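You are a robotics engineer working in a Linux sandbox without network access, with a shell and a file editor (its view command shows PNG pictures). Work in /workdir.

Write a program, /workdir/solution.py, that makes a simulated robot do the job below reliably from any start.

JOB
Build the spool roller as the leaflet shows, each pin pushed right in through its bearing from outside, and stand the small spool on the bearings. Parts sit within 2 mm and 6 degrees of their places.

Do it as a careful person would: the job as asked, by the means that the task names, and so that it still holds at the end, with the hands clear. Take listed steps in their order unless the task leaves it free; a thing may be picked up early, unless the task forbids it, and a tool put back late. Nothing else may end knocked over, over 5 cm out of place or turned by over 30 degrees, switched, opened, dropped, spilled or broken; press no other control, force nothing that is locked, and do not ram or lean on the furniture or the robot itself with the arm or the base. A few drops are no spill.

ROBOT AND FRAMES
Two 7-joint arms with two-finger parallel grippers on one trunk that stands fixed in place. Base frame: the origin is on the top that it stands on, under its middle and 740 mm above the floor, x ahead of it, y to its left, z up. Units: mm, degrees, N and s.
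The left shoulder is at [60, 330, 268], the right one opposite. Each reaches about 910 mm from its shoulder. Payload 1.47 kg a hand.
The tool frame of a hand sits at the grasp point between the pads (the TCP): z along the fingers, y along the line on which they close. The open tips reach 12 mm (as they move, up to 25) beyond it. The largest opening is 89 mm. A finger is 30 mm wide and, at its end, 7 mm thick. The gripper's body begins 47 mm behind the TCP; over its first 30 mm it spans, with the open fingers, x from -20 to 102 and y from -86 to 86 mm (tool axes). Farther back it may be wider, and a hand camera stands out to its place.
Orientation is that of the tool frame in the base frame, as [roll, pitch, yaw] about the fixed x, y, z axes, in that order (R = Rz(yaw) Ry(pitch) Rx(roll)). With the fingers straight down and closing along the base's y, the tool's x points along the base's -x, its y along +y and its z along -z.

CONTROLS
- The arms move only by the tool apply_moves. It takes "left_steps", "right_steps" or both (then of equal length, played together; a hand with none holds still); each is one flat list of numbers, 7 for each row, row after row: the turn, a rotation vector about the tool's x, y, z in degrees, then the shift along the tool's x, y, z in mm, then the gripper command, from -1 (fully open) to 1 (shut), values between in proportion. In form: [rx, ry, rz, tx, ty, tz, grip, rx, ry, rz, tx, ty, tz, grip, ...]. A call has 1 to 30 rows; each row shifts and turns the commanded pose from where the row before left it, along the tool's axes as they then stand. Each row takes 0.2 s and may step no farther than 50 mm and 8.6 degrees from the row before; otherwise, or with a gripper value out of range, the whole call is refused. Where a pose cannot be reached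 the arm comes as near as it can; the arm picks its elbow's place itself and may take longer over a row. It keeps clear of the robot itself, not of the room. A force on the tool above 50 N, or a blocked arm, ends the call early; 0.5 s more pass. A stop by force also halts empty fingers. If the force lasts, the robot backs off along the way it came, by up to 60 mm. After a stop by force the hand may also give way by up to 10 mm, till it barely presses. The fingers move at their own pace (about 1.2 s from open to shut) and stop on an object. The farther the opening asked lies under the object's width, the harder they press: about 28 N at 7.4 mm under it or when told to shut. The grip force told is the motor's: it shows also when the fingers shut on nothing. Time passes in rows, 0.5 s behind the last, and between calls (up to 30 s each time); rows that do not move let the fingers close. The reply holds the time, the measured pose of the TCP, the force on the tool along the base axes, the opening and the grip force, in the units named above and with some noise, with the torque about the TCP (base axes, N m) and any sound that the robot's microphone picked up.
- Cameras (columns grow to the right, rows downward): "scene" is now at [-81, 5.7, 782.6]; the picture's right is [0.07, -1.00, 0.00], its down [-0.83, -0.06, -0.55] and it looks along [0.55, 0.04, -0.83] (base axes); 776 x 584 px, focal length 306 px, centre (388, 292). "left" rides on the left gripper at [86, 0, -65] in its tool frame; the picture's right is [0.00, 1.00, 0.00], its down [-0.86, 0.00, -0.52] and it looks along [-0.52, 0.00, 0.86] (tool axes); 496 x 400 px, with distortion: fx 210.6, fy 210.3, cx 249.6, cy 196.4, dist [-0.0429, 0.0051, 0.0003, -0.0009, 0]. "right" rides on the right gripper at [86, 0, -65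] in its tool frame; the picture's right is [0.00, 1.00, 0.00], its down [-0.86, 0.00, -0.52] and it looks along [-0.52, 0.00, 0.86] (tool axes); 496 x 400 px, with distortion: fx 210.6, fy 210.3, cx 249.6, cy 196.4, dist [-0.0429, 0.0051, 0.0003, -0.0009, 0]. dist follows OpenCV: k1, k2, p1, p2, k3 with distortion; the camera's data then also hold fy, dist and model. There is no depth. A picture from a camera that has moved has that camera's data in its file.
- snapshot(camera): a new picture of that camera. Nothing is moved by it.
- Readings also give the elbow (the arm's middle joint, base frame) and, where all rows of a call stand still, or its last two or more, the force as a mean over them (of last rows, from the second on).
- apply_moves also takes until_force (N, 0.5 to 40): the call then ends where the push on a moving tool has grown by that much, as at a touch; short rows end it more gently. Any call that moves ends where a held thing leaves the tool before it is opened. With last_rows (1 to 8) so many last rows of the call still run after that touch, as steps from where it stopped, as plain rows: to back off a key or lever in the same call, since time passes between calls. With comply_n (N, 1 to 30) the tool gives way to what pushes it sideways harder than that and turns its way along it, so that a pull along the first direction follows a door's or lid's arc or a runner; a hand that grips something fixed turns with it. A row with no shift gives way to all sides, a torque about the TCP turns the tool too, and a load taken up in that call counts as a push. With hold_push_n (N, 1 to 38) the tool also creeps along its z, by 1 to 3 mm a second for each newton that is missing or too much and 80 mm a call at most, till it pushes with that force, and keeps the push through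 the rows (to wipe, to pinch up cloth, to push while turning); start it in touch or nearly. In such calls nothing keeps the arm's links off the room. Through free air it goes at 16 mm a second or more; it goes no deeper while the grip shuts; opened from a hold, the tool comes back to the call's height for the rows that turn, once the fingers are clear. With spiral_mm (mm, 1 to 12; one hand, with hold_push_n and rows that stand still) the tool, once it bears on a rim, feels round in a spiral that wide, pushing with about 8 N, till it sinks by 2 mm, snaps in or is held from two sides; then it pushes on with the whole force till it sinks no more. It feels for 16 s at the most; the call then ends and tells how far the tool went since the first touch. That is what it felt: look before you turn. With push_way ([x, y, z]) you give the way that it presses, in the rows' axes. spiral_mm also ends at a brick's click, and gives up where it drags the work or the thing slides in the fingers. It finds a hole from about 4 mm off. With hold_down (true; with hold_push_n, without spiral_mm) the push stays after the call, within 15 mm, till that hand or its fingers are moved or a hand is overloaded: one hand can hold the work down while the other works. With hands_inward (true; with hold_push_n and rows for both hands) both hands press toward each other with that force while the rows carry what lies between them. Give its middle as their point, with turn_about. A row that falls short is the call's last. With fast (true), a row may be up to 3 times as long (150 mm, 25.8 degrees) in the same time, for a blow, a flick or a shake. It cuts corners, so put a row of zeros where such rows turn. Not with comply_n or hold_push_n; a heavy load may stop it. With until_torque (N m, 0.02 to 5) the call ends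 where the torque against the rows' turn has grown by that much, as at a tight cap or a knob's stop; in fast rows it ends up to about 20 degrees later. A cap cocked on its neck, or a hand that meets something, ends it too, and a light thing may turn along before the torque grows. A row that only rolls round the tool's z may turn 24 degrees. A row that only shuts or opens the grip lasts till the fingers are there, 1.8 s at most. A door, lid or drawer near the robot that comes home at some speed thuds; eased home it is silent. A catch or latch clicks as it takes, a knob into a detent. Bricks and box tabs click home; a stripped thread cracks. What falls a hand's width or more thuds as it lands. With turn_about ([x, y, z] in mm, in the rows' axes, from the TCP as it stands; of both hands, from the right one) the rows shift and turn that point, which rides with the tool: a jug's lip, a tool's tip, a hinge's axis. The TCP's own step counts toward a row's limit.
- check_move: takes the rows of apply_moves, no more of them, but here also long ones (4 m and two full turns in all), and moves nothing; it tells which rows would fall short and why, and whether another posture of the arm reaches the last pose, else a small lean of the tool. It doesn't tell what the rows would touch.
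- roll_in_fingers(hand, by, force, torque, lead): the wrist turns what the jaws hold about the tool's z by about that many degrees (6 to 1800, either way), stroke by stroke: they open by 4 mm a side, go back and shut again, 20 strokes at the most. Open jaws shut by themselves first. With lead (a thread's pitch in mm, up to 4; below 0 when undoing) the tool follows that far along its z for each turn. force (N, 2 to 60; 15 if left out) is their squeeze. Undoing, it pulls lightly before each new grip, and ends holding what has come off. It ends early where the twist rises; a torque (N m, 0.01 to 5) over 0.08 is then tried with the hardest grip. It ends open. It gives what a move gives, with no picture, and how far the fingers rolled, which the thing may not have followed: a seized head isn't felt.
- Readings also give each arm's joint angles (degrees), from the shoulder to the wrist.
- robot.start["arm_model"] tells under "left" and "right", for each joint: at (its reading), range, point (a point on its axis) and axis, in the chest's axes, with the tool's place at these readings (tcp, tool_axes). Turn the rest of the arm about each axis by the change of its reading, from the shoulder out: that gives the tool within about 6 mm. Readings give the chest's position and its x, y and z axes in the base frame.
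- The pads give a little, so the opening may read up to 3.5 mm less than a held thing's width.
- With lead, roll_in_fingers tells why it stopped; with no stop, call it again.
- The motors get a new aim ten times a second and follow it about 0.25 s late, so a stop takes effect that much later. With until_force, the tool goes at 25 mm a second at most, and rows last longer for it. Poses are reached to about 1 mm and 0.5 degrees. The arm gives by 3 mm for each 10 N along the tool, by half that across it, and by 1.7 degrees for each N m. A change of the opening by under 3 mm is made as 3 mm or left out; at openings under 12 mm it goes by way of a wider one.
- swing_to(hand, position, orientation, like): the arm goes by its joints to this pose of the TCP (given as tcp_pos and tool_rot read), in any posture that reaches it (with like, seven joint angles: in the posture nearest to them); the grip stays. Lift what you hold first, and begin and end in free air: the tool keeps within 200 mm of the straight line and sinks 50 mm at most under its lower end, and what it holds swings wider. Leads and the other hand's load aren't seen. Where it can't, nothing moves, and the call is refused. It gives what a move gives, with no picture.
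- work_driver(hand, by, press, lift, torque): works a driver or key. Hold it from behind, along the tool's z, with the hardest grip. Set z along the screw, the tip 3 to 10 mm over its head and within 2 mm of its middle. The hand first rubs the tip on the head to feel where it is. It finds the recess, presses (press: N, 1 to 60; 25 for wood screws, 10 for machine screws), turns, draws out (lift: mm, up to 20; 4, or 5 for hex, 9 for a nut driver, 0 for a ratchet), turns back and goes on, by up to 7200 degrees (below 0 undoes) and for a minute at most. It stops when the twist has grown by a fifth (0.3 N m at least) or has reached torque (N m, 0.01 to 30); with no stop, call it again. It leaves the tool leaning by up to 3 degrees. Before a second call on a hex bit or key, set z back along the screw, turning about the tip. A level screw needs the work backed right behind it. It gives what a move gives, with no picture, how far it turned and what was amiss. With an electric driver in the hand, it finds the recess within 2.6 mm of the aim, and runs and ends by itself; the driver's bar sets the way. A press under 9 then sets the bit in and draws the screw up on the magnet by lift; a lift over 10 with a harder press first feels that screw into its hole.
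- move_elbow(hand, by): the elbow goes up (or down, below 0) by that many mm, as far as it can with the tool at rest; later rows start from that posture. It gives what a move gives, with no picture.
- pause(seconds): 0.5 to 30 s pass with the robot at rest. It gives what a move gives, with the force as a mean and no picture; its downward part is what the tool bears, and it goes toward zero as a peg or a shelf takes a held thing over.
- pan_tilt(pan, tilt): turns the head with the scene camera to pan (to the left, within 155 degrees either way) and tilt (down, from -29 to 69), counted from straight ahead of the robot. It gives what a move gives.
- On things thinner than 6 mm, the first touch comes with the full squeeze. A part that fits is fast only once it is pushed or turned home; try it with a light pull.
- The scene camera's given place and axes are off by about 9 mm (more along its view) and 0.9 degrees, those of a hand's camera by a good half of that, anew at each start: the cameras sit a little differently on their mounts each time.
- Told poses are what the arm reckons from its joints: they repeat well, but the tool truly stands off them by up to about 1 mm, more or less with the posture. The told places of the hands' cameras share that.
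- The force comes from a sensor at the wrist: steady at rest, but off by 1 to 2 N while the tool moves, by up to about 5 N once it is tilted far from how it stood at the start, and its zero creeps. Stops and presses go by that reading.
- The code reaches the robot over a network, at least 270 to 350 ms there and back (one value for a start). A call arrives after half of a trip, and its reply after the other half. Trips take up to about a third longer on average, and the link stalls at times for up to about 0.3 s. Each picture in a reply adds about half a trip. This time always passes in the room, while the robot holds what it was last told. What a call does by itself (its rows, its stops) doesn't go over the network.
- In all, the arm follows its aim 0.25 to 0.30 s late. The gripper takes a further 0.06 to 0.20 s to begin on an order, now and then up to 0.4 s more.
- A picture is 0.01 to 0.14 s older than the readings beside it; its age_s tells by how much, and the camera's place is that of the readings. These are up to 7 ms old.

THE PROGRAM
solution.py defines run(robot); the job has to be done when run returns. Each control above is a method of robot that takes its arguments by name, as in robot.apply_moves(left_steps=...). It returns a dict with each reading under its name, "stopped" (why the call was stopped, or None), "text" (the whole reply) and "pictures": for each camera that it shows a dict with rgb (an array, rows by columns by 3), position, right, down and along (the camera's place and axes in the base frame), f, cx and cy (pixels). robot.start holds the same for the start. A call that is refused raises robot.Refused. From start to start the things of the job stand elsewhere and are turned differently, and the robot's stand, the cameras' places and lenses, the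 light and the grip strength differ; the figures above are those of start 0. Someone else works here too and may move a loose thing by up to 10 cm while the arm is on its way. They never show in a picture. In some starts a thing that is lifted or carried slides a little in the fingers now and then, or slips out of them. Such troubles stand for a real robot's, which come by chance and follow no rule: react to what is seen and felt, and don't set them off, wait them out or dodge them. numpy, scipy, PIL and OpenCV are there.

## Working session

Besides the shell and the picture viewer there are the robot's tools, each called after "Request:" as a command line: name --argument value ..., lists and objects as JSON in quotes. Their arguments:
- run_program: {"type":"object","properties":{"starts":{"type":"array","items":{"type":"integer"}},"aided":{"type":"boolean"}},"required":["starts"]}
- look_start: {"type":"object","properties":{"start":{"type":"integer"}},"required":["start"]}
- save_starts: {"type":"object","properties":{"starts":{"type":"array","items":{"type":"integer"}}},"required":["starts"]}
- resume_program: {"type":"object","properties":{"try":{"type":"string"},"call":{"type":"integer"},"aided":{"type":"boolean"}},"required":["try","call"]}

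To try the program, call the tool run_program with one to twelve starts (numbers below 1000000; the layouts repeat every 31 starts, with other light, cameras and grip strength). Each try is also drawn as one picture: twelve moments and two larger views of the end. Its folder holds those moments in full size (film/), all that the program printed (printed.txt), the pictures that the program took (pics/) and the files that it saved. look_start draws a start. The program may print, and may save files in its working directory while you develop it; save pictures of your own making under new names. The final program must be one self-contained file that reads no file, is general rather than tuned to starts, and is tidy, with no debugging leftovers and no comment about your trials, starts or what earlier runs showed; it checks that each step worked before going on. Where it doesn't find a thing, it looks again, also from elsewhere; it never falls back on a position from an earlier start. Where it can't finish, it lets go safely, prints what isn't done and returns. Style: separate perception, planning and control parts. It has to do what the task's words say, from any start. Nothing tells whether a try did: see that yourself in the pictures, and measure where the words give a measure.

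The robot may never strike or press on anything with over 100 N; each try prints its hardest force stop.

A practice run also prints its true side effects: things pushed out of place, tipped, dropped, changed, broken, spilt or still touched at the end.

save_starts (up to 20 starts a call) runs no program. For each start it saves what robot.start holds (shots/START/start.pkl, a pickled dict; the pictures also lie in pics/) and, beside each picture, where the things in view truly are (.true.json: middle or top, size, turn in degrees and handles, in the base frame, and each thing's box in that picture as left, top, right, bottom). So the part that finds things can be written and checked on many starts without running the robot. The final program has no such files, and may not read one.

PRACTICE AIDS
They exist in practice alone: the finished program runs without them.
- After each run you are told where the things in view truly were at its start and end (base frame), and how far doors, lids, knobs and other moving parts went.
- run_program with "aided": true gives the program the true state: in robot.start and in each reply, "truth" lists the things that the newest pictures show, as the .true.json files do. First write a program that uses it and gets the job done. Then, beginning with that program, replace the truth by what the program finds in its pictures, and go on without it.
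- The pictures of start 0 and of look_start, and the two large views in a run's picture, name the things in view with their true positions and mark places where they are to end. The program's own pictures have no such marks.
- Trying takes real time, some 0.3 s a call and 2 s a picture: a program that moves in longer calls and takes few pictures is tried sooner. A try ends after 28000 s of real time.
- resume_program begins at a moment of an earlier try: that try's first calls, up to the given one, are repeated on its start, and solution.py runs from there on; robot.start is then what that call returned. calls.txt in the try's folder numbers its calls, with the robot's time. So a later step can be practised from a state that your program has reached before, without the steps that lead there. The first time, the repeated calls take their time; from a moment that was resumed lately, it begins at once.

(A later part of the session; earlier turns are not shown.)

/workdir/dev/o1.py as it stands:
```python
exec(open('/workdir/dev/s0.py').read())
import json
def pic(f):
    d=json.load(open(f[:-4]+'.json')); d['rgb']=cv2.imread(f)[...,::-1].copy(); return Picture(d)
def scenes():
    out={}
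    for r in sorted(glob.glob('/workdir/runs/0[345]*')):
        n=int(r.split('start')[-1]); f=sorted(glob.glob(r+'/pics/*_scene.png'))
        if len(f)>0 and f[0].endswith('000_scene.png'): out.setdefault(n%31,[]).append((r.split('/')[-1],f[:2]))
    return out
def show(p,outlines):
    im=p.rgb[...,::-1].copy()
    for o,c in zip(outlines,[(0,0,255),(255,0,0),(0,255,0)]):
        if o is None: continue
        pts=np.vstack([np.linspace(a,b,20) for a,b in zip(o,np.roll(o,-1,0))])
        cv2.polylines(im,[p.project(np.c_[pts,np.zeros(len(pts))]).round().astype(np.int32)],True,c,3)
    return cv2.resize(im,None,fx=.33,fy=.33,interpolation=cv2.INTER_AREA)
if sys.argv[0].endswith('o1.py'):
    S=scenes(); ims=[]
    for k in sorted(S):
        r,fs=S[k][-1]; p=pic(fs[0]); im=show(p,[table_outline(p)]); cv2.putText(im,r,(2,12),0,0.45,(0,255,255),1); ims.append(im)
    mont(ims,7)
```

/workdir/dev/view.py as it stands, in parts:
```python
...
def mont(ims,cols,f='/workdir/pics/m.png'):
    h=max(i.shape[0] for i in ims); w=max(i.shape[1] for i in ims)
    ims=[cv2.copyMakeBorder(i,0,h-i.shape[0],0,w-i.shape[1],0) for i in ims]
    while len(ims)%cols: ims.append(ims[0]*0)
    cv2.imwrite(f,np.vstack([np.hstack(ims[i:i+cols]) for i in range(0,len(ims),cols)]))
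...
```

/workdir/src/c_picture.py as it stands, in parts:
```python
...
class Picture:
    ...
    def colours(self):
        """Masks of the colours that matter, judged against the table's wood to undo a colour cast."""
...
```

View /workdir/pics/m.png

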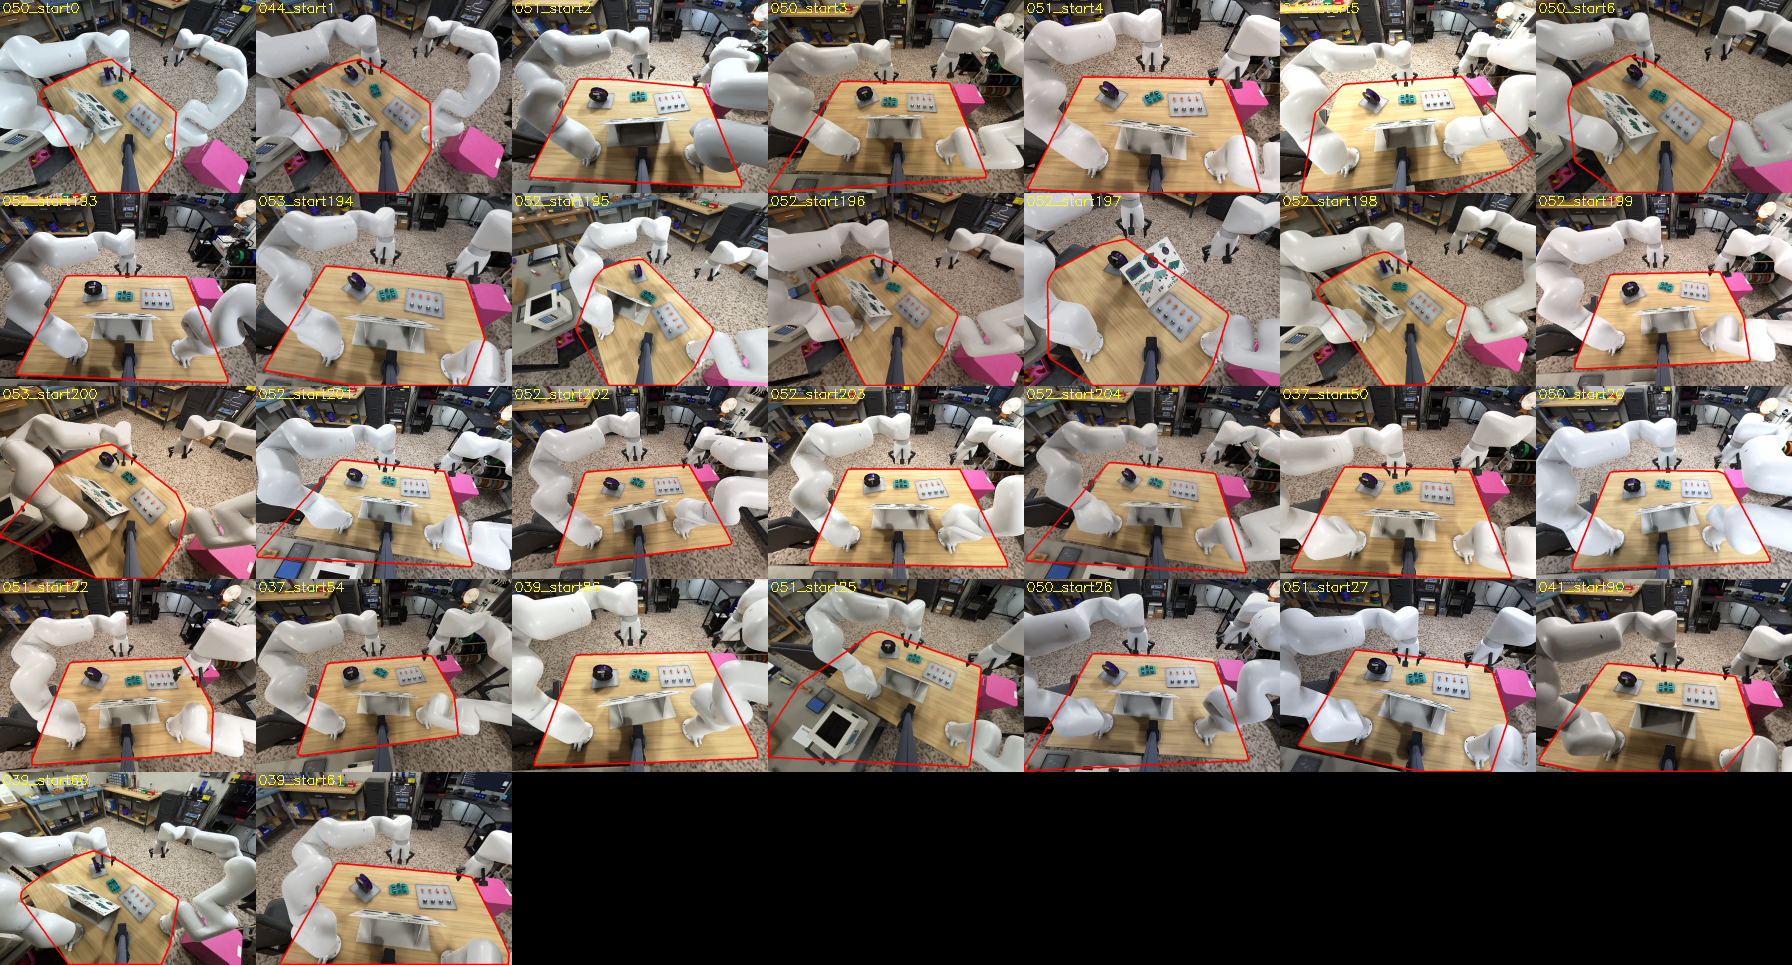

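```bash
cd /workdir; cat src/g_job.py | head -340
```

```text
# ======================================================================================
# The job
# ======================================================================================

PIN_HOME = 1.5          # a pin that stands out less than this is right in
PIN_STARTED = 18.5      # one that stands out less than this is well into the outer cheek
FORCE_LIMIT = 50.0      # the force at which the robot stops itself


class Job:
    """Looks at the roller, does the first step that is still open, and looks again."""

    def __init__(self, robot):
        self.link, self.bench = Link(robot), Bench()
        self.planner = Planner(robot.start, self.bench)
        self.pilot = Pilot(self.link, self.planner)
        self.arms = self.pilot.arms
        self.built = self.done = False
        self.tries = Counter()
        self.fumbled = []    # tool poses at which a stray part was not caught

    def run(self):
        self.bench.survey(Picture(self.link.reply['pictures']['scene']), ['leaflet'])
        self.bench.unsure.add('leaflet')
        try:
            self.work()
        except Stuck as stuck:
            print(f'Not done: {stuck}. {len(self.empty_forks())} bearings, '
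                  f'{len(FORKS) - len(self.bench.pins) + len(self.proud_pins())} pins and the spool are not in place.')
        for arm in sorted(self.arms.values(), key=lambda hand: hand.load is None):
            self.clear_hand(arm)

    def work(self):
        shaken = False
        while not self.done:
            try:
                if shaken:
                    self.recover()
                shaken = False
                self.allow(50, 'the steps lead nowhere')
                self.next_step()
            except Setback as setback:
                print(f'Setback: {setback}.')
                self.allow(20, 'too much went wrong')
                if isinstance(setback, NoWay):
                    self.bench.unsure.update(('leaflet', 'base'))
                shaken = True

    def allow(self, most, reason):
        """Counts a try, and gives up for this reason after so many."""
        self.tries[reason] += 1
        if self.tries[reason] > most:
            raise Stuck(reason)

    def empty_forks(self):
        return [fork for fork in FORKS if fork not in self.bench.bearings]

    def proud_pins(self):
        return [fork for fork, standout in self.bench.pins.items() if standout > PIN_HOME]

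    def next_step(self):
        if self.bench.unsure:
            self.survey()
        for arm in self.arms.values():
            if arm.mount is None:
                self.pilot.calibrate(arm)
        if self.holder() and self.holder().makeshift:
            self.put_down(self.holder())
        if self.built:
            return self.stand_spool()
        self.inspect()
        empty, proud = self.empty_forks(), self.proud_pins()
        if not empty and not proud and len(self.bench.pins) == len(FORKS):
            self.built = True
        elif self.set_base():
            pass
        elif empty:
            self.fit_bearing(empty[0])
        elif proud:
            self.press_again(proud[0])
        else:
            self.fit_next_pin()

    def recover(self):
        """Notes what has left the fingers, and brings low hands up out of the work."""
        self.link.call('pause', seconds=2)
        for arm in self.arms.values():
            if arm.lost_load:
                if is_spool(arm.load):
                    self.bench.unsure.update(('spool', 'base'))
                self.bench.lost_at = arm.pose[:3, 3]
                arm.release(40)
            if arm.pose[2, 3] < 90:
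                arm.lift(90 - arm.pose[2, 3], step=10)

    def clear_hand(self, arm):
        """Puts down what a hand still holds, and takes it well away from the work."""
        for _ in range(3):
            try:
                self.recover()
                if arm.load is not None:
                    self.put_down(arm)
                return self.pilot.park(arm)
            except Setback as setback:
                print(f'Setback: {setback}.')

    # Looking --------------------------------------------------------------------------

    def overviews(self):
        """Pictures of the table: from the scene camera with the arms out of its view, then from the raised hands."""
        for arm in self.arms.values():
            self.pilot.park(arm)
        for pan, tilt in (0, 55), (20, 50), (-20, 50), (0, 40):
            self.link.call('pan_tilt', pan=pan, tilt=tilt)
            yield Picture(self.link.snapshot('scene'))
        for arm, (x, y) in itertools.product(self.arms.values(), ((480, 250), (600, 60))):
            with suppress(NoWay):
                above = shift(x, OWN_SIDE[arm.side] * y, PARK_HEIGHT) @ FINGERS_DOWN
                self.pilot.go(self.pilot.alone(arm), [[pose] for pose in both_ways(above)], arm.opening)
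                yield arm.look()

    def survey(self, names=()):
        """Finds the named things and all missing ones; one that does not show is taken to be where it was seen."""
        self.bench.unsure.update(names)
        for picture in self.overviews():
            self.bench.survey(picture, self.bench.missing())
            if not self.bench.unsure:
                return
        missing = ' and the '.join(self.bench.missing())
        self.allow(2, f'the {missing} could not be found')
        if all(getattr(self.bench, name) is not None for name in self.bench.unsure):
            self.bench.unsure.clear()
        raise Setback(f'no camera shows the {missing}')

    def view_base(self, arm, yaws):
        """A picture of the base from above, with the hand at one of these angles to it."""
        bench = self.bench
        for _ in range(4):
            thought = bench.base
            self.pilot.go(arm, [[view_pose(thought[:2, 3], heading(thought) + yaw, 115)] for yaw in yaws], arm.opening)
            picture = arm.look()
            surprise = bench.see_base(picture)
            if surprise is None:
                self.survey()
                continue
            if bench.correction is None:
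                bench.correct((bench.base - thought)[:2, 3] * (apart(bench.base, thought) < 35))
            if surprise < 20:
                return picture
        raise Setback('the base is not seen well')

    def inspect(self):
        """Reads off which parts are in the base; looks from its other sides as well where one seems gone or loose."""
        bench, arm = self.bench, self.pilot.alone(self.holder() or self.arms['right'])
        views = [(self.view_base(arm, (0, 180)), bench.base)]
        bench.see_forks(views)
        for yaw in heading(arm.pose) - heading(bench.base) + np.array([180, 90, -90]):
            accounted = len(bench.placed(BEARINGS)) + len(bench.placed(PINS)) + (arm.load is not None)
            if 0 < accounted < 2 * len(FORKS) or self.proud_pins():
                with suppress(NoWay):
                    views.append((self.view_base(arm, yaw + np.array([0, 25, -25])), bench.base))
                    bench.see_forks(views)

    def check_base(self, arm, allowance):
        """Measures the base from where the hand is; gives the picture."""
        picture = arm.look()
        surprise = self.bench.see_base(picture)
        if surprise is None or surprise > allowance:
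            raise Setback('the base is not where it was')
        return picture

    def view_tray(self):
        """Looks at the whole tray from the pins' side, and reads off which parts are on it."""
        arm, bench = self.pilot.alone(self.arms['right']), self.bench
        for _ in range(3):
            thought = bench.tray
            self.pilot.go(arm, [[thought @ upright(0, -10, -90, 200) @ FINGERS_DOWN]], arm.opening)
            picture = arm.look()
            tray = TRAY_KIND.locate(picture, thought, [(LEAFLET, bench.leaflet)])
            if tray is None:
                self.survey(['tray'])
                continue
            bench.tray = upright(*tray[:2, 3], heading(tray))
            if apart(tray, thought) < 30:
                return bench.see_stock(picture)
        raise Setback('the tray is not seen well')

    def look_from(self, choices):
        """One hand's pictures, one from each choice of tool poses to which it finds a way over the table."""
        choices = [[[pose] for pose in poses if self.bench.inside_table([(pose @ CAMERA_MOUNT)[:3, 3]])[0] > 0]
                   for poses in choices]
        if not any(choices):
            return []
        side, merit = self.planner.best_side(sum(choices, []), SEARCH_OPENING, self.pilot.busy_first())
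        pictures = []
        for paths in filter(None, choices) if merit > 0 else ():
            arm = self.pilot.alone(self.arms[side])
            arm.set_opening(SEARCH_OPENING)
            with suppress(NoWay):
                self.pilot.go(arm, paths, SEARCH_OPENING)
                pictures.append(arm.look())
        return pictures

    def find_stray(self, part):
        """Searches the table outward from where a part was lost, looking round the likeliest place after each view."""
        bench, suspects = self.bench, []
        visited = np.zeros((0, 3))

        def promise(suspect):
            return suspect[0] - 0.16 * (norm(visited - suspect[1], axis=1) < 12).sum()

        for count, lookout in enumerate(self.planner.lookouts(bench.tray[:3, 3] if bench.lost_at is None
                                                              else bench.lost_at)):
            yaw = 100 * (count + self.tries[f'a {part.name} is lost'])
            for picture in self.look_from([[view_pose(lookout, yaw + way, 150) for way in (0, 180, 90, -90)]]):
                suspects += bench.suspects(part, picture)
            suspects = [suspect for suspect in suspects if promise(suspect) > 0.25]
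            LOG('suspects', np.array([[fit[0], *fit[1]] for fit in suspects]))
            if suspects:
                _, place = max(suspects, key=promise)
                pictures = self.look_from([[slant_view(place, yaw + third + aside) for aside in (0, 25, -25, 50, -50)]
                                           for third in (0, 120, 240)])
                state = part.measure(pictures, place, bench) if len(pictures) > 1 else None
                if state is not None:
                    bench.lost_at = state[:3]
                    return state
                visited = np.vstack([visited, place])
        self.allow(1, f'a {part.name} is lost')
        raise Setback(f'a {part.name} is not found')

    # Gripping -------------------------------------------------------------------------

    def holder(self):
        return next((arm for arm in self.arms.values() if arm.load is not None), None)

    @staticmethod
    def grasp(arm, hold, name):
        """Comes down on a thing with open fingers and shuts them on it; gives its pose in the tool frame."""
        tool, wide = hold.place @ hold.grip, arm.opening
        if not arm.steer(tool, step=5, until_force=4):
            if apart(arm.pose, tool) > 3:
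                raise Setback(f'the fingers met something on their way to the {name}')
            arm.move(shift(z=arm.pose[2, 3] - arm.aim[2, 3] + 0.7) @ arm.aim)
        arm.set_opening(0)
        LOG('grasp', inv(tool) @ arm.pose, arm.opening, arm.reading('ft_force'))
        if not hold.width - 3 < arm.opening < hold.width + 1.5:
            found = arm.opening
            arm.set_opening(wide)
            raise Setback(f'the fingers shut to {found:.0f} mm on the {name}')
        arm.taken_at, arm.makeshift, held = arm.pose, not hold.fits, inv(hold.grip)
        held[[0, 2], 3] = (inv(arm.pose) @ hold.place)[[0, 2], 3]
        return held

    def put_down(self, arm):
        """Puts the spool back where it stood; sets a fallen one, or a small part, on an open place of the table."""
        goals, among, spool = [arm.taken_at], None, is_spool(arm.load)
        if not (spool and stands(arm.taken_at @ arm.load[1])):
            goals = self.planner.places_to_lay(arm.side, arm.taken_at, arm.load)
            among = self.planner.obstacles(not spool) + [column(*self.bench.base[:2, 3], BASE_SWEEP, TAB_TOP)]
        paths = [[shift(z=60) @ goal, goal, goal @ shift(z=-60) if spool else shift(z=60) @ goal] for goal in goals]
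        _, goal, away = paths[self.pilot.go(self.pilot.alone(arm), paths, arm.opening, among)]
        if arm.move(shift(z=14) @ goal, step=8, until_force=3):
            arm.steer(shift(z=0.3) @ goal, step=2.5, until_force=3)
        self.bench.lost_at = (goal @ arm.load[1])[:3, 3]
        if spool:
            self.bench.spool = goal @ arm.load[1]
        arm.release(arm.opening + 12)
        arm.move(away @ inv(goal) @ arm.aim, step=15)

    def nudge(self, part, state):
        """Pushes a part out of a tight spot with the shut fingers, where they have room for that."""
        stroke = self.planner.pick_stroke(part.shape, part.pose(state))
        if stroke is None:
            return
        paths = [[shift(z=50) @ start, start, end] for start, end in zip(*map(both_ways, stroke))]
        arm = self.pilot.alone(self.arms[self.planner.best_side(paths, 0, self.pilot.busy_first())[0]])
        _, start, end = paths[self.pilot.go(arm, paths, arm.opening)]
        arm.set_opening(0)
        if arm.move(shift(z=22) @ start, step=10, until_force=4) and arm.steer(start, step=4, until_force=3):
            arm.steer(end, step=4, until_force=5)
            self.bench.lost_at = state[:3] + (arm.pose - start)[:3, 3]
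        arm.lift(50, step=10)

    def fetch_stray(self, part, holds, wanted):
        """Finds and takes a part that has left its place; one that lies awkwardly is first laid down elsewhere."""
        for _ in range(3):
            state = self.find_stray(part)
            bonuses = {side: 12 * (side in wanted) - 3 * k for k, side in enumerate(self.pilot.busy_first())}
            pick = self.planner.pick_hold(holds(part.pose(state)), bonuses, self.fumbled)
            if pick is None:
                self.allow(4, f'a {part.name} lies where the fingers cannot get at it')
                self.nudge(part, state)
                raise Setback(f'the fingers had no room at the {part.name}')
            side, hold, opening = pick
            arm, tool = self.pilot.alone(self.arms[side]), hold.place @ hold.grip
            self.fumbled.append(tool)
            self.pilot.go(arm, [[shift(z=50) @ tool, tool]], opening)
            arm.set_opening(opening)
            arm.move(shift(z=22) @ tool, step=10, until_force=5)
            closer, support = part.refine([arm.look()], state, (1, 1, 0, 0, 0), [(BASE, self.bench.base)])
            LOG('closer', support, closer - state)
            if support > 0.5:
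                hold = hold._replace(place=shift(*(closer - state)[:3]) @ hold.place)
            arm.load = part.shape, self.grasp(arm, hold, part.name)
            self.fumbled.pop()
            arm.lift(60, step=12)
            if hold.fits:
                return arm
            self.put_down(arm)
        raise Setback(f'the {part.name} cannot be taken so that it fits')

    @contextmanager
    def taking(self, part, index):
        """Counts a miss against a part's place on the tray unless the part is taken from it."""
        self.bench.misses[part, index] += 1
        self.bench.lost_at = self.bench.stock[part][index][:3, 3]
        yield self.bench.stock[part][index]
        self.bench.misses[part, index] -= 1
        del self.bench.stock[part][index]

    # The base -------------------------------------------------------------------------

    def set_base(self):
        """Moves the base to where both hands can work on it, unless it is there; tells whether it did."""
        base = self.bench.base
        merit = self.planner.rate_work_poses([base])[0] if abs(heading(base)) < 50 else -np.inf
        if merit > AMPLE_ROOM - 10:
            return False
        goal, best = self.planner.work_pose(base)
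        LOG('work pose', merit, best, goal)
        if merit > best - 8:
            return False
        self.move_base(goal, [wrap(heading(goal) - heading(base), 180)])
        return True

    def move_base(self, goal, twists):
        """Takes the base by its tabs, carries it to the goal's place and turns it there by one of the angles."""
        bench, ways = self.bench, list(itertools.product(twists, both_ways(BASE_GRIP)))
```

```bash
cd /workdir; cat src/g_job.py | tail -n +341
```

```text
        def path(angle, grip):
            there = upright(*goal[:2, 3], heading(bench.base), bench.base[2, 3] + 2)
            return ([shift(z=55) @ bench.base @ grip, bench.base @ grip]
                    + [there @ turn('z', angle * share) @ grip for share in np.linspace(0, 1, 5)])

        paths = [path(*way) for way in ways]
        free_first = sorted(('right', 'left'), key=lambda side: self.arms[side].load is not None)
        arm = self.pilot.alone(self.arms[self.planner.best_side(paths, 82, free_first)[0]])
        if arm.load is not None:
            self.put_down(arm)
        angle, grip = ways[self.pilot.go(arm, paths, 82)]
        arm.set_opening(82)
        self.check_base(arm, 10)
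        above, _, *stations = path(angle, grip)
        arm.move(above)
        self.grasp(arm, Hold(bench.base, grip, BASE_GRIP_WIDTH), 'base')
        try:
            arm.lift(2)
            for station in stations[::2]:
                if not arm.move(station, step=10, until_force=8):
                    raise Setback('the base met something')
            arm.lift(-2)
        finally:
            bench.base = arm.pose @ inv(grip)
            arm.set_opening(82)
        arm.lift(55)

    # The bearings ---------------------------------------------------------------------

    def fetch_bearing(self):
        """Takes a bearing, a stray one first; gives the arm that holds it."""
        self.view_tray()
        if len(self.bench.placed(BEARINGS)) < len(FORKS):
            return self.fetch_stray(BEARINGS, bearing_holds, OWN_SIDE)
        with self.taking(BEARINGS, min(self.bench.stock[BEARINGS])) as rough:
            paths = [[shift(z=height) @ place @ BEARING_GRIP for height in (50, 0)] for place in both_ways(rough)]
            arm = self.pilot.alone(self.arms[self.planner.best_side(paths, 22)[0]])
            rough = both_ways(rough)[self.pilot.go(arm, paths, 22)]
            arm.set_opening(22)
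            arm.move(shift(z=22) @ rough @ BEARING_GRIP, step=10, until_force=5)
            bearing = measure_pocketed_bearing(arm.look(), rough)
            if bearing is None:
                raise Setback('the bearing is not where it was')
            arm.load = BEARING, self.grasp(arm, Hold(bearing, BEARING_GRIP, BEARING_WIDTH), 'bearing')
        arm.lift(55, step=12)
        return arm

    def fit_bearing(self, fork):
        """Lowers a bearing into a fork's slot as far as the fingers allow, and lets it drop onto its seat."""
        arm, bench = self.holder() or self.fetch_bearing(), self.bench
        grip, entry = inv(arm.load[1]), CHEEK_TOP + BEARING_RADIUS - AXLE_Z
        stride, least_depth = (0.8, 1.5) if arm.opening > 2 * BEARING_WIDTH else (0.5, 6)

        def over(height, aside=0.0):
            return bench.base @ seat @ shift(0, aside, height) @ grip

        seats = both_ways(bearing_seat(fork))[::-fork[0]]
        paths = [[shift(z=height) @ bench.base @ seat @ grip for height in (50, 5)] for seat in seats]
        seat = seats[self.pilot.go(arm, paths, arm.opening)]
        self.check_base(arm, 10)
        for aside in stride * np.array([0, 1, -1, 2, -2, 3, -3]):
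            arm.steer(over(entry + 9), step=10, until_force=4)
            self.check_base(arm, 6)
            arm.steer(over(entry + 5, aside), step=2, until_force=4)
            arm.steer(over(entry + 1.5, aside), step=2, until_force=4)
            arm.steer(over(3, aside), step=2.5, until_force=3)
            LOG('bearing in', aside, inv(bench.base @ seat) @ arm.pose @ inv(grip))
            if arm.pose[2, 3] < over(entry - least_depth)[2, 3]:
                break
        else:
            arm.makeshift = True
            raise Setback('the bearing does not go into its slot')
        arm.move(shift(z=arm.pose[2, 3] - arm.aim[2, 3] + 0.7) @ arm.aim)
        bench.lost_at = over(0)[:3, 3]
        arm.release(arm.opening + 7)
        arm.lift(40)

    # The pins -------------------------------------------------------------------------

    def fit_next_pin(self):
        """Has a hand fit a pin on its own side of the base, or turns the base round where none can."""
        bench = self.bench
        vacant = {side: [fork for fork in FORKS if fork[1] == OWN_SIDE[side] and fork not in bench.pins]
                  for side in OWN_SIDE}
        arm = self.holder() or self.fetch_pin([side for side in vacant if vacant[side]])
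        if arm is None or not vacant[arm.side]:
            self.move_base(bench.base, (180, -180))
        else:
            self.fit_pin(arm, vacant[arm.side][0])

    def fetch_pin(self, wanted):
        """Takes a pin, a stray one first; gives the arm that holds it, or None where no wanted arm gets at one."""
        self.view_tray()
        if len(self.bench.placed(PINS)) < len(FORKS):
            return self.fetch_stray(PINS, pin_holds, wanted)
        side, index = self.planner.pick_pin(self.bench.stock[PINS], wanted)
        if side not in wanted:
            return None
        arm = self.pilot.alone(self.arms[side])
        with self.taking(PINS, index) as rough:
            self.pilot.go(arm, [[shift(z=height) @ rough @ PIN_GRIP for height in (65, 0)]], 30)
            arm.set_opening(30)
            arm.move(shift(z=24) @ rough @ PIN_GRIP, step=10, until_force=5)
            pin = racked_pin(arm.look(), rough)
            if pin is None:
                raise Setback('the pin is not where it was')
            arm.load = PIN, self.grasp(arm, Hold(pin, PIN_GRIP, HEAD_WIDTH), 'pin')
        arm.lift(70, step=12)
        return arm

    def fit_pin(self, arm, fork):
        """Starts the held pin in its hole, takes the fingers behind its head and presses it home."""
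        ready = self.bench.base @ pin_seat(fork) @ shift(-32) @ inv(arm.load[1])
        self.pilot.go(arm, [[shift(z=50) @ ready, ready]], 30)
        self.check_base(arm, 10)
        with self.backed(arm, fork) as standout:
            to_go = self.start_pin(arm, fork, standout)
            pin = arm.aim @ arm.load[1]
            self.bench.lost_at = pin[:3, 3]
            arm.release(26)
            arm.move(pin @ shift(-19) @ PIN_GRIP, step=8)
            arm.set_opening(0)
            self.press_pin(arm, fork, standout, max(to_go, 13), 25)

    def press_again(self, fork):
        self.allow(8, 'a pin does not go right in')
        if self.holder():
            self.put_down(self.holder())
        arm = self.pilot.alone(self.arms['left' if fork[1] == OWN_SIDE['left'] else 'right'])
        to_go = self.bench.pins[fork]
        ready = press_pose(self.bench.base, fork, HEAD_LENGTH + to_go + 6, PRESS_LEAN)
        self.pilot.go(arm, [[shift(z=50) @ ready, ready]], arm.opening)
        arm.set_opening(0)
        self.check_base(arm, 10)
        with self.backed(arm, fork) as standout:
            if not arm.move(ready, step=8, until_force=4):
                raise Setback('the fingers met something behind the pin')
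            self.press_pin(arm, fork, standout, to_go, 44)

    @contextmanager
    def backed(self, arm, fork):
        """Has the other hand back the base in line with a fork's pin; both hands draw back afterwards.

        Yields a function that tells, from both hands' poses, how far a point stands out of the fork."""
        bench, helper, opposite = self.bench, self.pilot.other(arm), (fork[0], -fork[1])
        head = HEAD_LENGTH + max(bench.pins[opposite], 0) if opposite in bench.pins else 0
        ready, against = (press_pose(bench.base, opposite, head + gap, BACKING_LEAN) for gap in (6, -0.5))
        outward = bench.base[:3, 1] * fork[1]
        self.pilot.go(helper, [[shift(z=50) @ ready, ready]], helper.opening)
        helper.set_opening(0)
        if not helper.move(ready, step=8, until_force=4):
            raise Setback('the backing fingers met something')
        helper.steer(against, step=2)

        def standout(point):
            return (point - helper.pose @ PRESS_EDGE)[:3, 3] @ outward - 2 * FORK_FACE_Y - head

        try:
            yield standout
        finally:
            if arm.load is not None and standout(arm.pose @ arm.load[1]) < PIN_STARTED:
                arm.release(26)
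            back = {arm: 30 if arm.load is not None and arm.pose[2, 3] < 70 else 7, helper: -7}
            move_together({hand: shift(*outward * way) @ hand.pose for hand, way in back.items()}, 8)
            move_together({hand: shift(z=55) @ hand.aim for hand in back}, 4)

    def start_pin(self, arm, fork, standout):
        """Feeds the pin through the outer cheek until it meets the tight fit; tells how far it has still to go."""
        def at(to_go, aside=0.0, up=0.0):
            return self.bench.base @ pin_seat(fork) @ shift(-to_go, aside, up + 0.6) @ inv(arm.load[1])

        if not arm.move(at(32), step=8, until_force=4):
            raise Setback('the pin met something beside the base')
        for aside, up in (0, 0), (0, 1.4), (0, -1.6), (1.5, 0), (-1.5, 0):
            arm.load = PIN, measure_held_pin(self.check_base(arm, 8), arm.load[1])
            arm.steer(at(28.5, aside, up), step=2)
            arm.steer(at(25.5, aside, up), step=2)
            arm.steer(at(4, aside, up), step=2.5, until_force=5)
            LOG('pin in', aside, up, standout(arm.pose @ arm.load[1]), inv(at(0)) @ arm.pose,
                self.bench.base[:3, :3].T @ arm.reading('ft_force'))
            if standout(arm.pose @ arm.load[1]) < PIN_STARTED:
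                arm.move(shift(*(arm.pose - arm.aim)[:3, 3]) @ arm.aim @ shift(2))
                return standout(arm.pose @ arm.load[1])
            arm.move(at(32), step=5)
        arm.makeshift = True
        raise Setback('the pin does not go into its hole')

    def press_pin(self, arm, fork, standout, to_go, least_force):
        """Both hands close in along the pin, each kept on its line, until it is home or the robot stops them."""
        base, helper, before = self.bench.base, self.pilot.other(arm), np.inf
        arm.move(press_pose(base, fork, HEAD_LENGTH + to_go + 4, PRESS_LEAN), step=5, until_force=6)
        for _ in range(40):
            force = max(norm(hand.reading('ft_force')) for hand in (arm, helper))
            left_over = standout(arm.pose @ PRESS_EDGE) - HEAD_LENGTH
            LOG('press', force, left_over, *[(inv(base) @ hand.pose @ PRESS_EDGE)[:3, 3].round(1) for hand in (arm, helper)], *[(base[:3, :3].T @ hand.reading('ft_force')).round() for hand in (arm, helper)])
            if left_over < -6:
                raise Setback('the fingers are not on the pin')
            if force > least_force and before - 0.4 < left_over < -0.3:
                return
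            before, stride, goals = left_over, np.clip(0.2 * (FORCE_LIMIT - force) - 0.3, 0.8, 3), {}
            for hand, side in (arm, fork[1]), (helper, -fork[1]):
                x, _, z = (inv(base) @ hand.pose @ PRESS_EDGE)[:3, 3]
                rise = 0.7 * (AXLE_Z - z) + 0.15 * hand.reading('ft_force')[2]
                goals[hand] = shift(*base[:3, :3] @ (0.5 * (fork[0] * FORK_X - x), -side * stride, rise)) @ hand.aim
            if not move_together(goals, 1):
                return

    # The spool ------------------------------------------------------------------------

    def raise_spool(self):
        """Looks how a spool that has left its place lies; where it has fallen over, stands it up on the table."""
        bench, among = self.bench, self.planner.obstacles(spool=False)
        self.allow(4, 'the spool cannot be stood up again')
        yaw = 70 * self.tries['the spool cannot be stood up again']
        pictures = self.look_from([[view_pose(bench.spool[:2, 3], yaw + way + aside, 190) for aside in (0, 40, -40)]
                                   for way in (0, 180)])
        spool = measure_fallen_spool(pictures, bench.spool) if pictures else None
        if spool is None:
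            bench.unsure.add('spool')
            raise Setback('the spool is not seen well')
        bench.spool = spool
        if stands(spool):
            return
        pick = self.planner.pick_hold(hub_holds(spool), dict(zip(self.pilot.busy_first(), (3, 0))), [], among)
        if pick is None:
            raise Setback('the fingers have no room at the spool')
        side, hold, opening = pick
        arm, tool = self.pilot.alone(self.arms[side]), hold.place @ hold.grip
        self.pilot.go(arm, [[tool @ shift(z=-60), tool]], opening, among)
        arm.set_opening(opening)
        arm.load = SPOOL, self.grasp(arm, hold, 'spool')
        arm.lift(90, step=10)
        self.put_down(arm)

    def fetch_spool(self):
        """Takes the spool by its flanges; gives the arm that holds it."""
        bench, grips, among = self.bench, both_ways(SPOOL_GRIP), self.planner.obstacles(spool=False)
        for _ in range(4):
            if not stands(bench.spool):
                self.raise_spool()
            thought = bench.spool
            paths = [[shift(z=height) @ thought @ grip for height in (100, 0)] for grip in grips]
            side, _ = self.planner.best_side(paths, FULL_OPENING, self.pilot.busy_first(), among)
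            arm = self.pilot.alone(self.arms[side])
            grip = grips[self.pilot.go(arm, paths, FULL_OPENING, among)]
            arm.set_opening(FULL_OPENING)
            spool = SPOOL_KIND.locate(arm.look(), thought, [(LEAFLET, bench.leaflet)])
            if spool is None:
                self.survey(['spool'])
                self.raise_spool()
                continue
            bench.spool = spool
            if apart(spool, thought) < 8 and abs(wrap(heading(spool) - heading(thought))) < 8:
                break
        else:
            raise Setback('the spool is not seen well')
        if not arm.move(shift(z=60) @ spool @ grip, until_force=5):
            raise Setback('the fingers met something above the spool')
        arm.load = SPOOL, self.grasp(arm, Hold(spool, grip, SPOOL_WIDTH), 'spool')
        arm.lift(max(SPOOL_SEATED_Z + 45 - spool[2, 3], 30), step=10)
        return arm

    def stand_spool(self):
        """Lowers the spool between the tabs onto the bearings, and checks how it stands."""
        self.allow(6, 'the spool does not come to stand on the bearings')
        arm, bench = self.holder() or self.fetch_spool(), self.bench
        near = np.copysign(100, (inv(bench.base) @ arm.pose)[1, 3])
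        ways = [(aside, upright(0, 0, angle, SPOOL_SEATED_Z)) for aside in (near, -near) for angle in (0, 180)]
        paths = [[bench.base @ shift(0, y, z) @ seat @ SPOOL_GRIP for y, z in ((aside, 45), (0, 45), (0, 0))]
                 for aside, seat in ways]
        aside, seat = ways[self.pilot.go(self.pilot.alone(arm), paths, arm.opening)]
        picture = self.check_base(arm, 25)
        held = measure_spool(picture, picture.tool @ arm.load[1], held=True)
        if held is None:
            arm.makeshift = True
            raise Setback('the spool does not sit in the fingers as it was taken')
        arm.load = SPOOL, inv(picture.tool) @ held
        seated = bench.base @ seat @ FINGERS_DOWN @ shift(*-arm.load[1][:3, 3])
        arm.lift((seated - arm.pose)[2, 3] + 45, step=10)
        if not (arm.move(shift(z=45) @ seated, step=15, until_force=5)
                and arm.steer(shift(z=22) @ seated, step=5, until_force=3)):
            raise Setback('the spool met something above the roller')
        arm.steer(shift(z=-5) @ seated, step=2.5, until_force=3)
        LOG('spool down', inv(seated) @ arm.pose, arm.reading('ft_force'))
        if apart(arm.pose, seated) > 4:
            arm.lift(45, step=10)
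            raise Setback('the spool does not come down onto the bearings')
        arm.release(70)
        bench.spool = bench.base @ seat
        arm.lift(80, step=15)
        arm.move(shift(*0.7 * aside * bench.base[:3, 1]) @ arm.aim)
        self.check_spool(arm.look(), seat)

    def check_spool(self, picture, seat):
        bench = self.bench
        spool = measure_spool(picture, bench.spool, held=False)
        if spool is None:
            bench.unsure.add('spool')
            raise Setback('the spool is not where it was stood')
        bench.spool = spool
        bench.see_base(picture)
        off = inv(bench.base @ seat) @ spool
        LOG('spool', off)
        if norm(off[:3, 3]) > 2.5 or off[1, 1] < np.cos(np.radians(4)):
            raise Setback('the spool does not sit right')
        self.done = True


def run(robot):
    Job(robot).run()
```

```bash
cd /workdir; sed -n 1,110p src/c_picture.py; grep -n "outline" src/*.py | grep -v '"""'
```

```text
# ======================================================================================
# Perception: pictures and model fitting
# ======================================================================================

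WOOD_TINT = (0.15, 0.32)
TABLE_MIDDLE = Shape().box((150, 650), (-350, 350), (-1, 0))


def before_camera(corners, near=15.0):
    """The corners of that part of a convex solid which lies in front of the camera."""
    if corners[:, 2].min() > near:
        return corners
    front, behind = corners[corners[:, 2] > near][:, None], corners[corners[:, 2] <= near]
    cuts = front + (behind - front) * (front[..., 2:] - near) / (front[..., 2:] - behind[:, 2:])
    return np.vstack([front[:, 0], cuts.reshape(-1, 3)])


class Picture:
    """A picture with its camera's pose; of a hand camera also with the tool's pose and opening."""

    def __init__(self, data, tool=None, opening=None, mount=None, load=None):
        self.rgb, self.tool, self.opening, self.load = data['rgb'], tool, opening, load
        self.smooth = cv2.GaussianBlur(self.rgb.astype(np.float32), (0, 0), 0.6)
        self.size = np.array(self.rgb.shape[1::-1])
        self.focal = np.array([data['f'], data.get('fy', data['f'])])
        self.centre = np.array([data['cx'], data['cy']]) - 0.5
        self.lens = np.array(data.get('dist', np.zeros(5)), float)
        if tool is None:
            self.pose = frame(data['position'], np.array([data['right'], data['down'], data['along']]).T)
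        else:
            self.pose = tool @ mount

    def pixels(self, points):
        """Where points given in the camera's frame show."""
        x, y = np.moveaxis(points[..., :2] / np.maximum(points[..., 2:], 1.0), -1, 0)
        k1, k2, p1, p2, k3 = self.lens
        r2 = x * x + y * y
        near = np.minimum(r2, 4.0)
        gain = 1 + near * (k1 + near * (k2 + near * k3))
        bent = np.stack([x * gain + 2 * p1 * x * y + p2 * (r2 + 2 * x * x),
                         y * gain + 2 * p2 * x * y + p1 * (r2 + 2 * y * y)], -1)
        return np.clip(bent * self.focal + self.centre, -5000, 5000)

    def project(self, points):
        return self.pixels(moved(inv(self.pose), points))

    def on_level(self, pixels, z):
        """The points at height z that show at these pixels."""
        flat = ((np.asarray(pixels, float) - self.centre) / self.focal).reshape(-1, 1, 2)
        flat = cv2.undistortPoints(flat, np.eye(3), self.lens).reshape(-1, 2)
        rays = np.c_[flat, np.ones(len(flat))] @ self.pose[:3, :3].T
        return self.pose[:3, 3] + rays * ((z - self.pose[2, 3]) / np.minimum(rays[:, 2:], -1e-3))

    def holds(self, pixels, border=4):
        return ((pixels >= border) & (pixels < self.size - 1 - border)).all(-1)

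    def sample(self, image, pixels, smooth=cv2.INTER_LINEAR):
        return cv2.remap(image, pixels.astype(np.float32), None, smooth, borderMode=cv2.BORDER_REPLICATE)

    def silhouette(self, shape, pose):
        mask, view = np.zeros(self.rgb.shape[:2], np.uint8), inv(self.pose) @ pose
        solids = [before_camera(moved(view, solid)) for solid in shape.corners]
        corners = np.round(self.pixels(np.vstack(solids)) * 8).astype(np.int32)
        for solid in np.split(corners, np.cumsum([len(solid) for solid in solids[:-1]], dtype=int)):
            if len(solid):
                cv2.fillConvexPoly(mask, cv2.convexHull(solid), 1, shift=3)
        return mask.view(bool)

    def screens(self, margin=1.5):
        """What of the hand and its load stands in the view, as (shape, pose) pairs."""
        if self.tool is None:
            return []
        load = [] if self.load is None else [(self.load[0], self.tool @ self.load[1])]
        return [(gripper_screen(self.opening, margin), self.tool)] + load

    def free_of(self, screens=()):
        """The pixels that neither the hand nor these (shape, pose) pairs cover."""
        mask = np.ones(self.rgb.shape[:2], bool)
        for screen in self.screens() + list(screens):
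            mask &= ~self.silhouette(*screen)
        return mask

    @cached_property
    def colours(self):
        """Masks of the colours that matter, judged against the table's wood to undo a colour cast."""
        red, green, blue = np.moveaxis(np.log(self.smooth + 8), 2, 0)
        redness, yellowness, light = red - green, green - blue, self.smooth.max(2)
        wood = (redness > -0.02) & (redness < 0.34) & (yellowness > 0.18) & (yellowness < 0.6) & (light > 70)
        wood &= self.silhouette(TABLE_MIDDLE, np.eye(4))
        usual = 180
        if wood.sum() > 2000:
            redness = redness + np.clip(WOOD_TINT[0] - np.median(redness[wood]), -0.1, 0.03)
            yellowness = yellowness + np.clip(WOOD_TINT[1] - np.median(yellowness[wood]), -0.1, 0.04)
            usual = np.median(light[wood])
        glaring = (light > 215) & (redness > 0.17) & (redness > 0.7 * yellowness) | (light > 250) & (redness > 0.25)
        orange = ((redness > 0.34) | glaring) & (yellowness > 0.16) & (light > 65)
        light = light / usual
        return {'teal': (redness < -0.28) & (abs(yellowness) < 0.35),
                'orange': orange,
                'washed': (self.smooth[..., 0] > 245) & ~orange,
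                'purple': (yellowness < -0.35) & (redness > 0.1) & (blue > red),
                'grey': (yellowness < 0.085) & (yellowness > -0.3) & (abs(redness) < 0.2) & (light > 0.3),
                'cream': (yellowness >= 0.085) & (yellowness <= 0.2) & (abs(redness) < 0.2) & (light > 0.3),
                'black': (light < 0.36) & (redness > -0.25),
                'dusky': (light < 0.62) & (yellowness < 0.2) & (redness > -0.25),
                'wood': (abs(redness - 0.14) < 0.18) & (yellowness > 0.2) & (light > 0.3) & ~orange}

    @cached_property
    def brightness(self):
        return np.log(cv2.GaussianBlur(self.rgb.max(2).astype(np.float32), (0, 0), 0.4) + 15)
src/a_geometry.py:102:    def prism(self, outline, axis, start, end, edges='abs', mirror=(1, 1, 1)):
src/a_geometry.py:103:        return self.loft(ring(outline, axis, start) * mirror, ring(outline, axis, end) * mirror, edges)
src/a_geometry.py:129:    def edge_points(self, eye, spacing, outline_only=False):
src/a_geometry.py:140:        if outline_only:
src/a_geometry.py:162:def ring(outline, axis, level):
src/a_geometry.py:164:    return np.insert(np.array(outline, float), axis, level, axis=1)
src/c_picture.py:137:    def __init__(self, picture, shape, place, screens=(), spacing=1.0, outline_only=False):
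src/c_picture.py:139:        self.screens, self.spacing, self.outline_only = screens, spacing, outline_only
src/c_picture.py:145:        points, ways = self.shape.edge_points(inv(pose)[:3, 3], self.spacing, self.outline_only)
src/d_find.py:170:                           outline_only=True)
src/d_find.py:179:def table_outline(picture):
src/d_find.py:409:        self.leaflet = self.base = self.spool = self.spool_tray = self.tray = self.outline = None
src/d_find.py:439:        if self.outline is None:
src/d_find.py:440:            self.outline = table_outline(picture)
src/d_find.py:447:        if self.outline is not None:
src/d_find.py:448:            self.outline = self.outline + np.float32(error)
src/d_find.py:501:        if self.outline is None:
src/d_find.py:503:        return np.array([cv2.pointPolygonTest(self.outline, (float(x), float(y)), True) for x, y, _ in places])
```

```bash
cd /workdir; sed -n 400,503p src/d_find.py; grep -n "inside_table" -B8 -A6 src/e_plan.py; cat dev/s0.py
```

```text
# Perception: what is known of the bench
# ======================================================================================

class Bench:
    """What is known of the things on the table; a pose is None until the thing has been seen."""

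    KINDS = {'leaflet': LEAFLET_KIND, 'base': BASE_KIND, 'spool': SPOOL_KIND, 'tray': TRAY_KIND}

    def __init__(self):
        self.leaflet = self.base = self.spool = self.spool_tray = self.tray = self.outline = None
        self.unsure = set(self.KINDS)    # the things that have to be looked for
        self.bearings = set()    # the forks that have their bearing
        self.pins = {}           # for each fork with a pin, how far that has still to go
        self.stock = {BEARINGS: {}, PINS: {}}    # the poses of the parts on the tray, by their place in the row
        self.misses = Counter()  # how often a part could not be taken from its place on the tray
        self.lost_at = None      # where a part last left the fingers
        self.correction = None   # the shift that makes up for how far the scene camera is off

    def missing(self):
        return [name for name in self.KINDS if name in self.unsure]

    def survey(self, picture, names):
        """Looks for the named things in a picture of the whole table."""
        free = picture.free_of()
        for name, kind in self.KINDS.items():
            if name in names:
                pose, match = kind.search(picture, free)
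                if name == 'spool' and self.spool is not None:
                    pose, match = max((pose, match), search_fallen_spool(picture, free), key=lambda found: found[1])
                LOG(name, match, pose)
                if match > kind.least_match:
                    pose = pins_side_down(picture, pose) if name == 'tray' else pose
                    pose = self.correction @ pose if self.correction is not None and picture.tool is None else pose
                    setattr(self, name, kind.turned_like(pose, getattr(self, name)))
                    self.unsure.discard(name)
            if name not in self.unsure:
                free &= ~picture.silhouette(kind.shape, getattr(self, name))
        if self.spool is not None and self.spool_tray is None:
            self.spool_tray = shift(z=-self.spool[2, 3]) @ self.spool
        if self.outline is None:
            self.outline = table_outline(picture)

    def correct(self, error):
        """Takes out the shift by which the scene camera is off."""
        self.correction = shift(*error)
        for name in ('leaflet', 'spool', 'spool_tray', 'tray'):
            setattr(self, name, self.correction @ getattr(self, name))
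        if self.outline is not None:
            self.outline = self.outline + np.float32(error)

    def see_base(self, picture):
        """Measures the base in a hand's picture; tells how far it is from where it was thought, or None."""
        base = BASE_KIND.locate(picture, self.base, [(LEAFLET, self.leaflet), (SPOOL, self.spool)])
        if base is None:
            self.unsure.add('base')
            return None
        surprise, self.base = apart(base, self.base) + abs(wrap(heading(base) - heading(self.base))), base
        return surprise

    def see_forks(self, views):
        """Reads the forks' state off (picture, base's pose) pairs, with the base's +y side taken to the left."""
        self.base = BASE_KIND.turned_like(self.base, np.eye(4))
        views = [(picture, BASE_KIND.turned_like(base, self.base)) for picture, base in views]
        self.bearings = {fork for fork in FORKS if any(has_bearing(*view, fork) for view in views)}
        pins = {fork: max(pin_in_fork(*view, fork) for view in views) for fork in self.bearings}
        self.pins = {fork: standout for fork, (merit, standout) in sorted(pins.items()) if merit > 1.05}

    def see_stock(self, picture):
        """Reads off which parts are in their places on the tray; one that was missed twice counts as a stray."""
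        for part, places, found in (BEARINGS, POCKETS, pocketed_bearing), (PINS, RESTS, racked_pin):
            poses = {k: found(picture, self.tray @ place) for k, place in enumerate(places) if self.misses[part, k] < 2}
            self.stock[part] = {k: pose for k, pose in poses.items() if pose is not None}

    def placed(self, part):
        """The poses of those bearings or pins that are in the roller or in their places on the tray."""
        seats = ([bearing_seat(fork) for fork in self.bearings] if part is BEARINGS else
                 [pin_seat(fork) @ shift(-standout) for fork, standout in self.pins.items()])
        return [self.base @ seat for seat in seats] + list(self.stock[part].values())

    def in_fork(self, part, pose):
        """Whether a part at this pose sits on a fork's axle line, where lifting it might lift the base."""
        x, y, z = moved(inv(self.base) @ pose, (-HEAD_LENGTH / 2 * (part is PINS), 0, 0))
        return np.hypot(abs(x) - FORK_X, z - AXLE_Z) < (7 if part is PINS else 3) and abs(y) < 2 * FORK_FACE_Y

    def suspects(self, part, picture):
        """The places on the table where a wide picture may show a stray part."""
        free = picture.free_of([(LEAFLET, self.leaflet), (SPOOL, self.spool)])
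        return [(likeness, place) for likeness, place in part.suspects(picture, free, self.placed(part))
                if self.inside_table(place[None])[0] > 20]

    def floors(self):
        """The flat things that a small part may lie on, as pose, half length, half width and top."""
        flats = ((self.base, 75, 43, PLATE_TOP), (self.tray, 130, 100, TRAY_FLOOR),
                 (self.spool_tray, 100, 80, TRAY_FLOOR), (np.eye(4), 2000, 2000, 0.0))
        return [flat for flat in flats if flat[0] is not None]

    def floor_at(self, place):
        return next(flat for flat in self.floors() if (abs(moved(inv(flat[0]), place)[:2]) < flat[1:3]).all())

    def inside_table(self, places):
        """How far places lie inside the table's edge."""
        if self.outline is None:
            return np.full(len(places), 1000.0)
        return np.array([cv2.pointPolygonTest(self.outline, (float(x), float(y)), True) for x, y, _ in places])
360-                if room > 0.6:
361-                    strokes.append((4 * min(room, 2) + min(gaps[-1], 25) / 2 - z / 2 - abs(aside) / 2, tools[::4]))
362-        LOG('strokes', len(strokes))
363-        return max(strokes, key=lambda stroke: stroke[0])[1] if strokes else None
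364-
365-    def lookouts(self, near):
366-        """Places from which to search the table, those near a given one first."""
367-        grid = np.array([(x, y, 0.0) for x in range(150, 800, 150) for y in range(-600, 601, 150)])
368:        grid = grid[self.bench.inside_table(grid) > 70]
369-        return [near, near, *sorted(grid, key=lambda place: norm((place - near)[:2]))]
370-
371-    def places_to_lay(self, side, tool, load):
372-        """Tool poses that lay a part taken at this pose where it has room and can be taken anew, the best first."""
373-        grid = np.array([(x, y, 0.0) for x in range(200, 720, 35) for y in range(-560, 561, 35)])
374-        grid = grid[abs(norm((grid - self.chains[side].points[0])[:, :2], axis=1) - 470) < 230]
--
398-                   for side, other in itertools.permutations(OWN_SIDE) for k, index in enumerate(pins)]
399-        return max(choices)[1:]
400-
401-    def free_floor(self, places):
402-        """How far places on the table lie from the trays, the leaflet's foot and the table's edge."""
403-        bench = self.bench
404-        flats = ((bench.leaflet, (210, 97, 200)), (bench.tray, (130, 100, 200)), (bench.spool_tray, (100, 80, 200)))
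405-        gaps = [Block(pose, half).distance(places) for pose, half in flats if pose is not None]
406:        return np.min(gaps + [bench.inside_table(places)], 0)
407-
408-    def rate_work_poses(self, bases):
409-        """How much room both hands have to set and press the pins, and the base to be turned round.
410-
411-        An arm presses the more weakly, the farther from its shoulder the pins' lines pass; that counts against it."""
412-        merits, levers = [self.free_floor(np.array(bases)[:, :3, 3]) - BASE_SWEEP + 10], []
--
426-        costs = np.array([apart(pose, base) / 12 + abs(heading(pose)) / 10 for pose in poses])
427-        best = int(np.argmax(merits - costs))
428-        return poses[best], merits[best]
429-
430-    def finger_views(self, side):
431-        """Tool poses in which a hand's camera sees the fingers against the table or a tray, away from the spool."""
432-        bench = self.bench
433-        grid = np.array([(x, OWN_SIDE[side] * y, 0.0) for x in range(400, 641, 40) for y in range(-100, 401, 50)])
434:        scores = np.min([bench.inside_table(grid), Block(bench.leaflet, (210, 97, 0)).distance(grid),
435-                         norm(grid - bench.spool[:3, 3], axis=1) - 130], 0)
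436-        return [upright(*grid[k, :2], yaw, 130) @ shift(60) @ turn('y', -45) @ FINGERS_DOWN
437-                for k, yaw in zip(np.argsort(-scores), OWN_SIDE[side] * np.array([-30, 0, -60, -15, -45, 15, -75, 30]))]
438-
439-    def park_poses(self, side, shunned=()):
440-        """Places high up where a hand leaves the base and the scene camera's view free, and what to keep from."""
exec(open('/workdir/dev/view.py').read())
def ldx(r,n):
    d=pickle.load(open(f'/workdir/runs/{r}/p{n:03d}.pkl','rb'))
    if d.get('load'): d['load']=(globals()[d['load'][0]],d['load'][1])
    return Picture(**d)
def cases(name,prefix='03[3-4]'):
    for r in sorted(glob.glob(f'/workdir/runs/{prefix}_*/shots.pkl')):
        r=r.split('/')[-2]; d=pickle.load(open(f'/workdir/runs/{r}/state.pkl','rb')); sh=pickle.load(open(f'/workdir/runs/{r}/shots.pkl','rb'))
        b=Bench(); vars(b).update(d['bench'])
        T=[t for t in d['truth'] if t['name'] in('skate bearing','axle pin')]
        for k,t in enumerate(T):
            ps=[ldx(r,n) for n,tag in sh if tag==k]
            if ps and name in t['name']: yield r,b,t,ps
def crop(p,c,items=(),h=30,sc=4):
    u=p.project(np.array([c],float))[0]
    return draw(p,items,sc,[max(u[0]-h,0),max(u[1]-h,0),u[0]+h,u[1]+h])
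if __name__=='__main__' and len(sys.argv)>1 and sys.argv[0].endswith('s0.py'):
    ims=[]
    for r,b,t,ps in cases(sys.argv[1]):
        print(r,t['centre'],t['yaw'],t['tilt']); ims+=[crop(p,t['centre']) for p in ps]
    mont(ims,8)
```

```bash
cd /workdir; cat > dev/o2.py <<'EOF'
exec(open('/workdir/dev/o1.py').read())
S=scenes(); ims=[]
for k in (14,25,6,11,5,3,0,9):
    r,fs=S[k][-1]; p=pic(fs[0])
    wood = cv2.morphologyEx(p.colours['wood'].view(np.uint8), cv2.MORPH_OPEN, np.ones((9, 9), np.uint8))
    n,lab,st,_=cv2.connectedComponentsWithStats(wood)
    im=p.rgb[...,::-1].copy(); rng=np.random.default_rng(0)
    for i in range(1,n): im[lab==i]=rng.integers(0,255,3)
    im=cv2.resize(im,None,fx=.55,fy=.55,interpolation=cv2.INTER_AREA); cv2.putText(im,r,(2,12),0,0.45,(0,255,255),1); ims.append(im)
mont(ims,4)
EOF
python dev/o2.py
```

```text
(no output)
```

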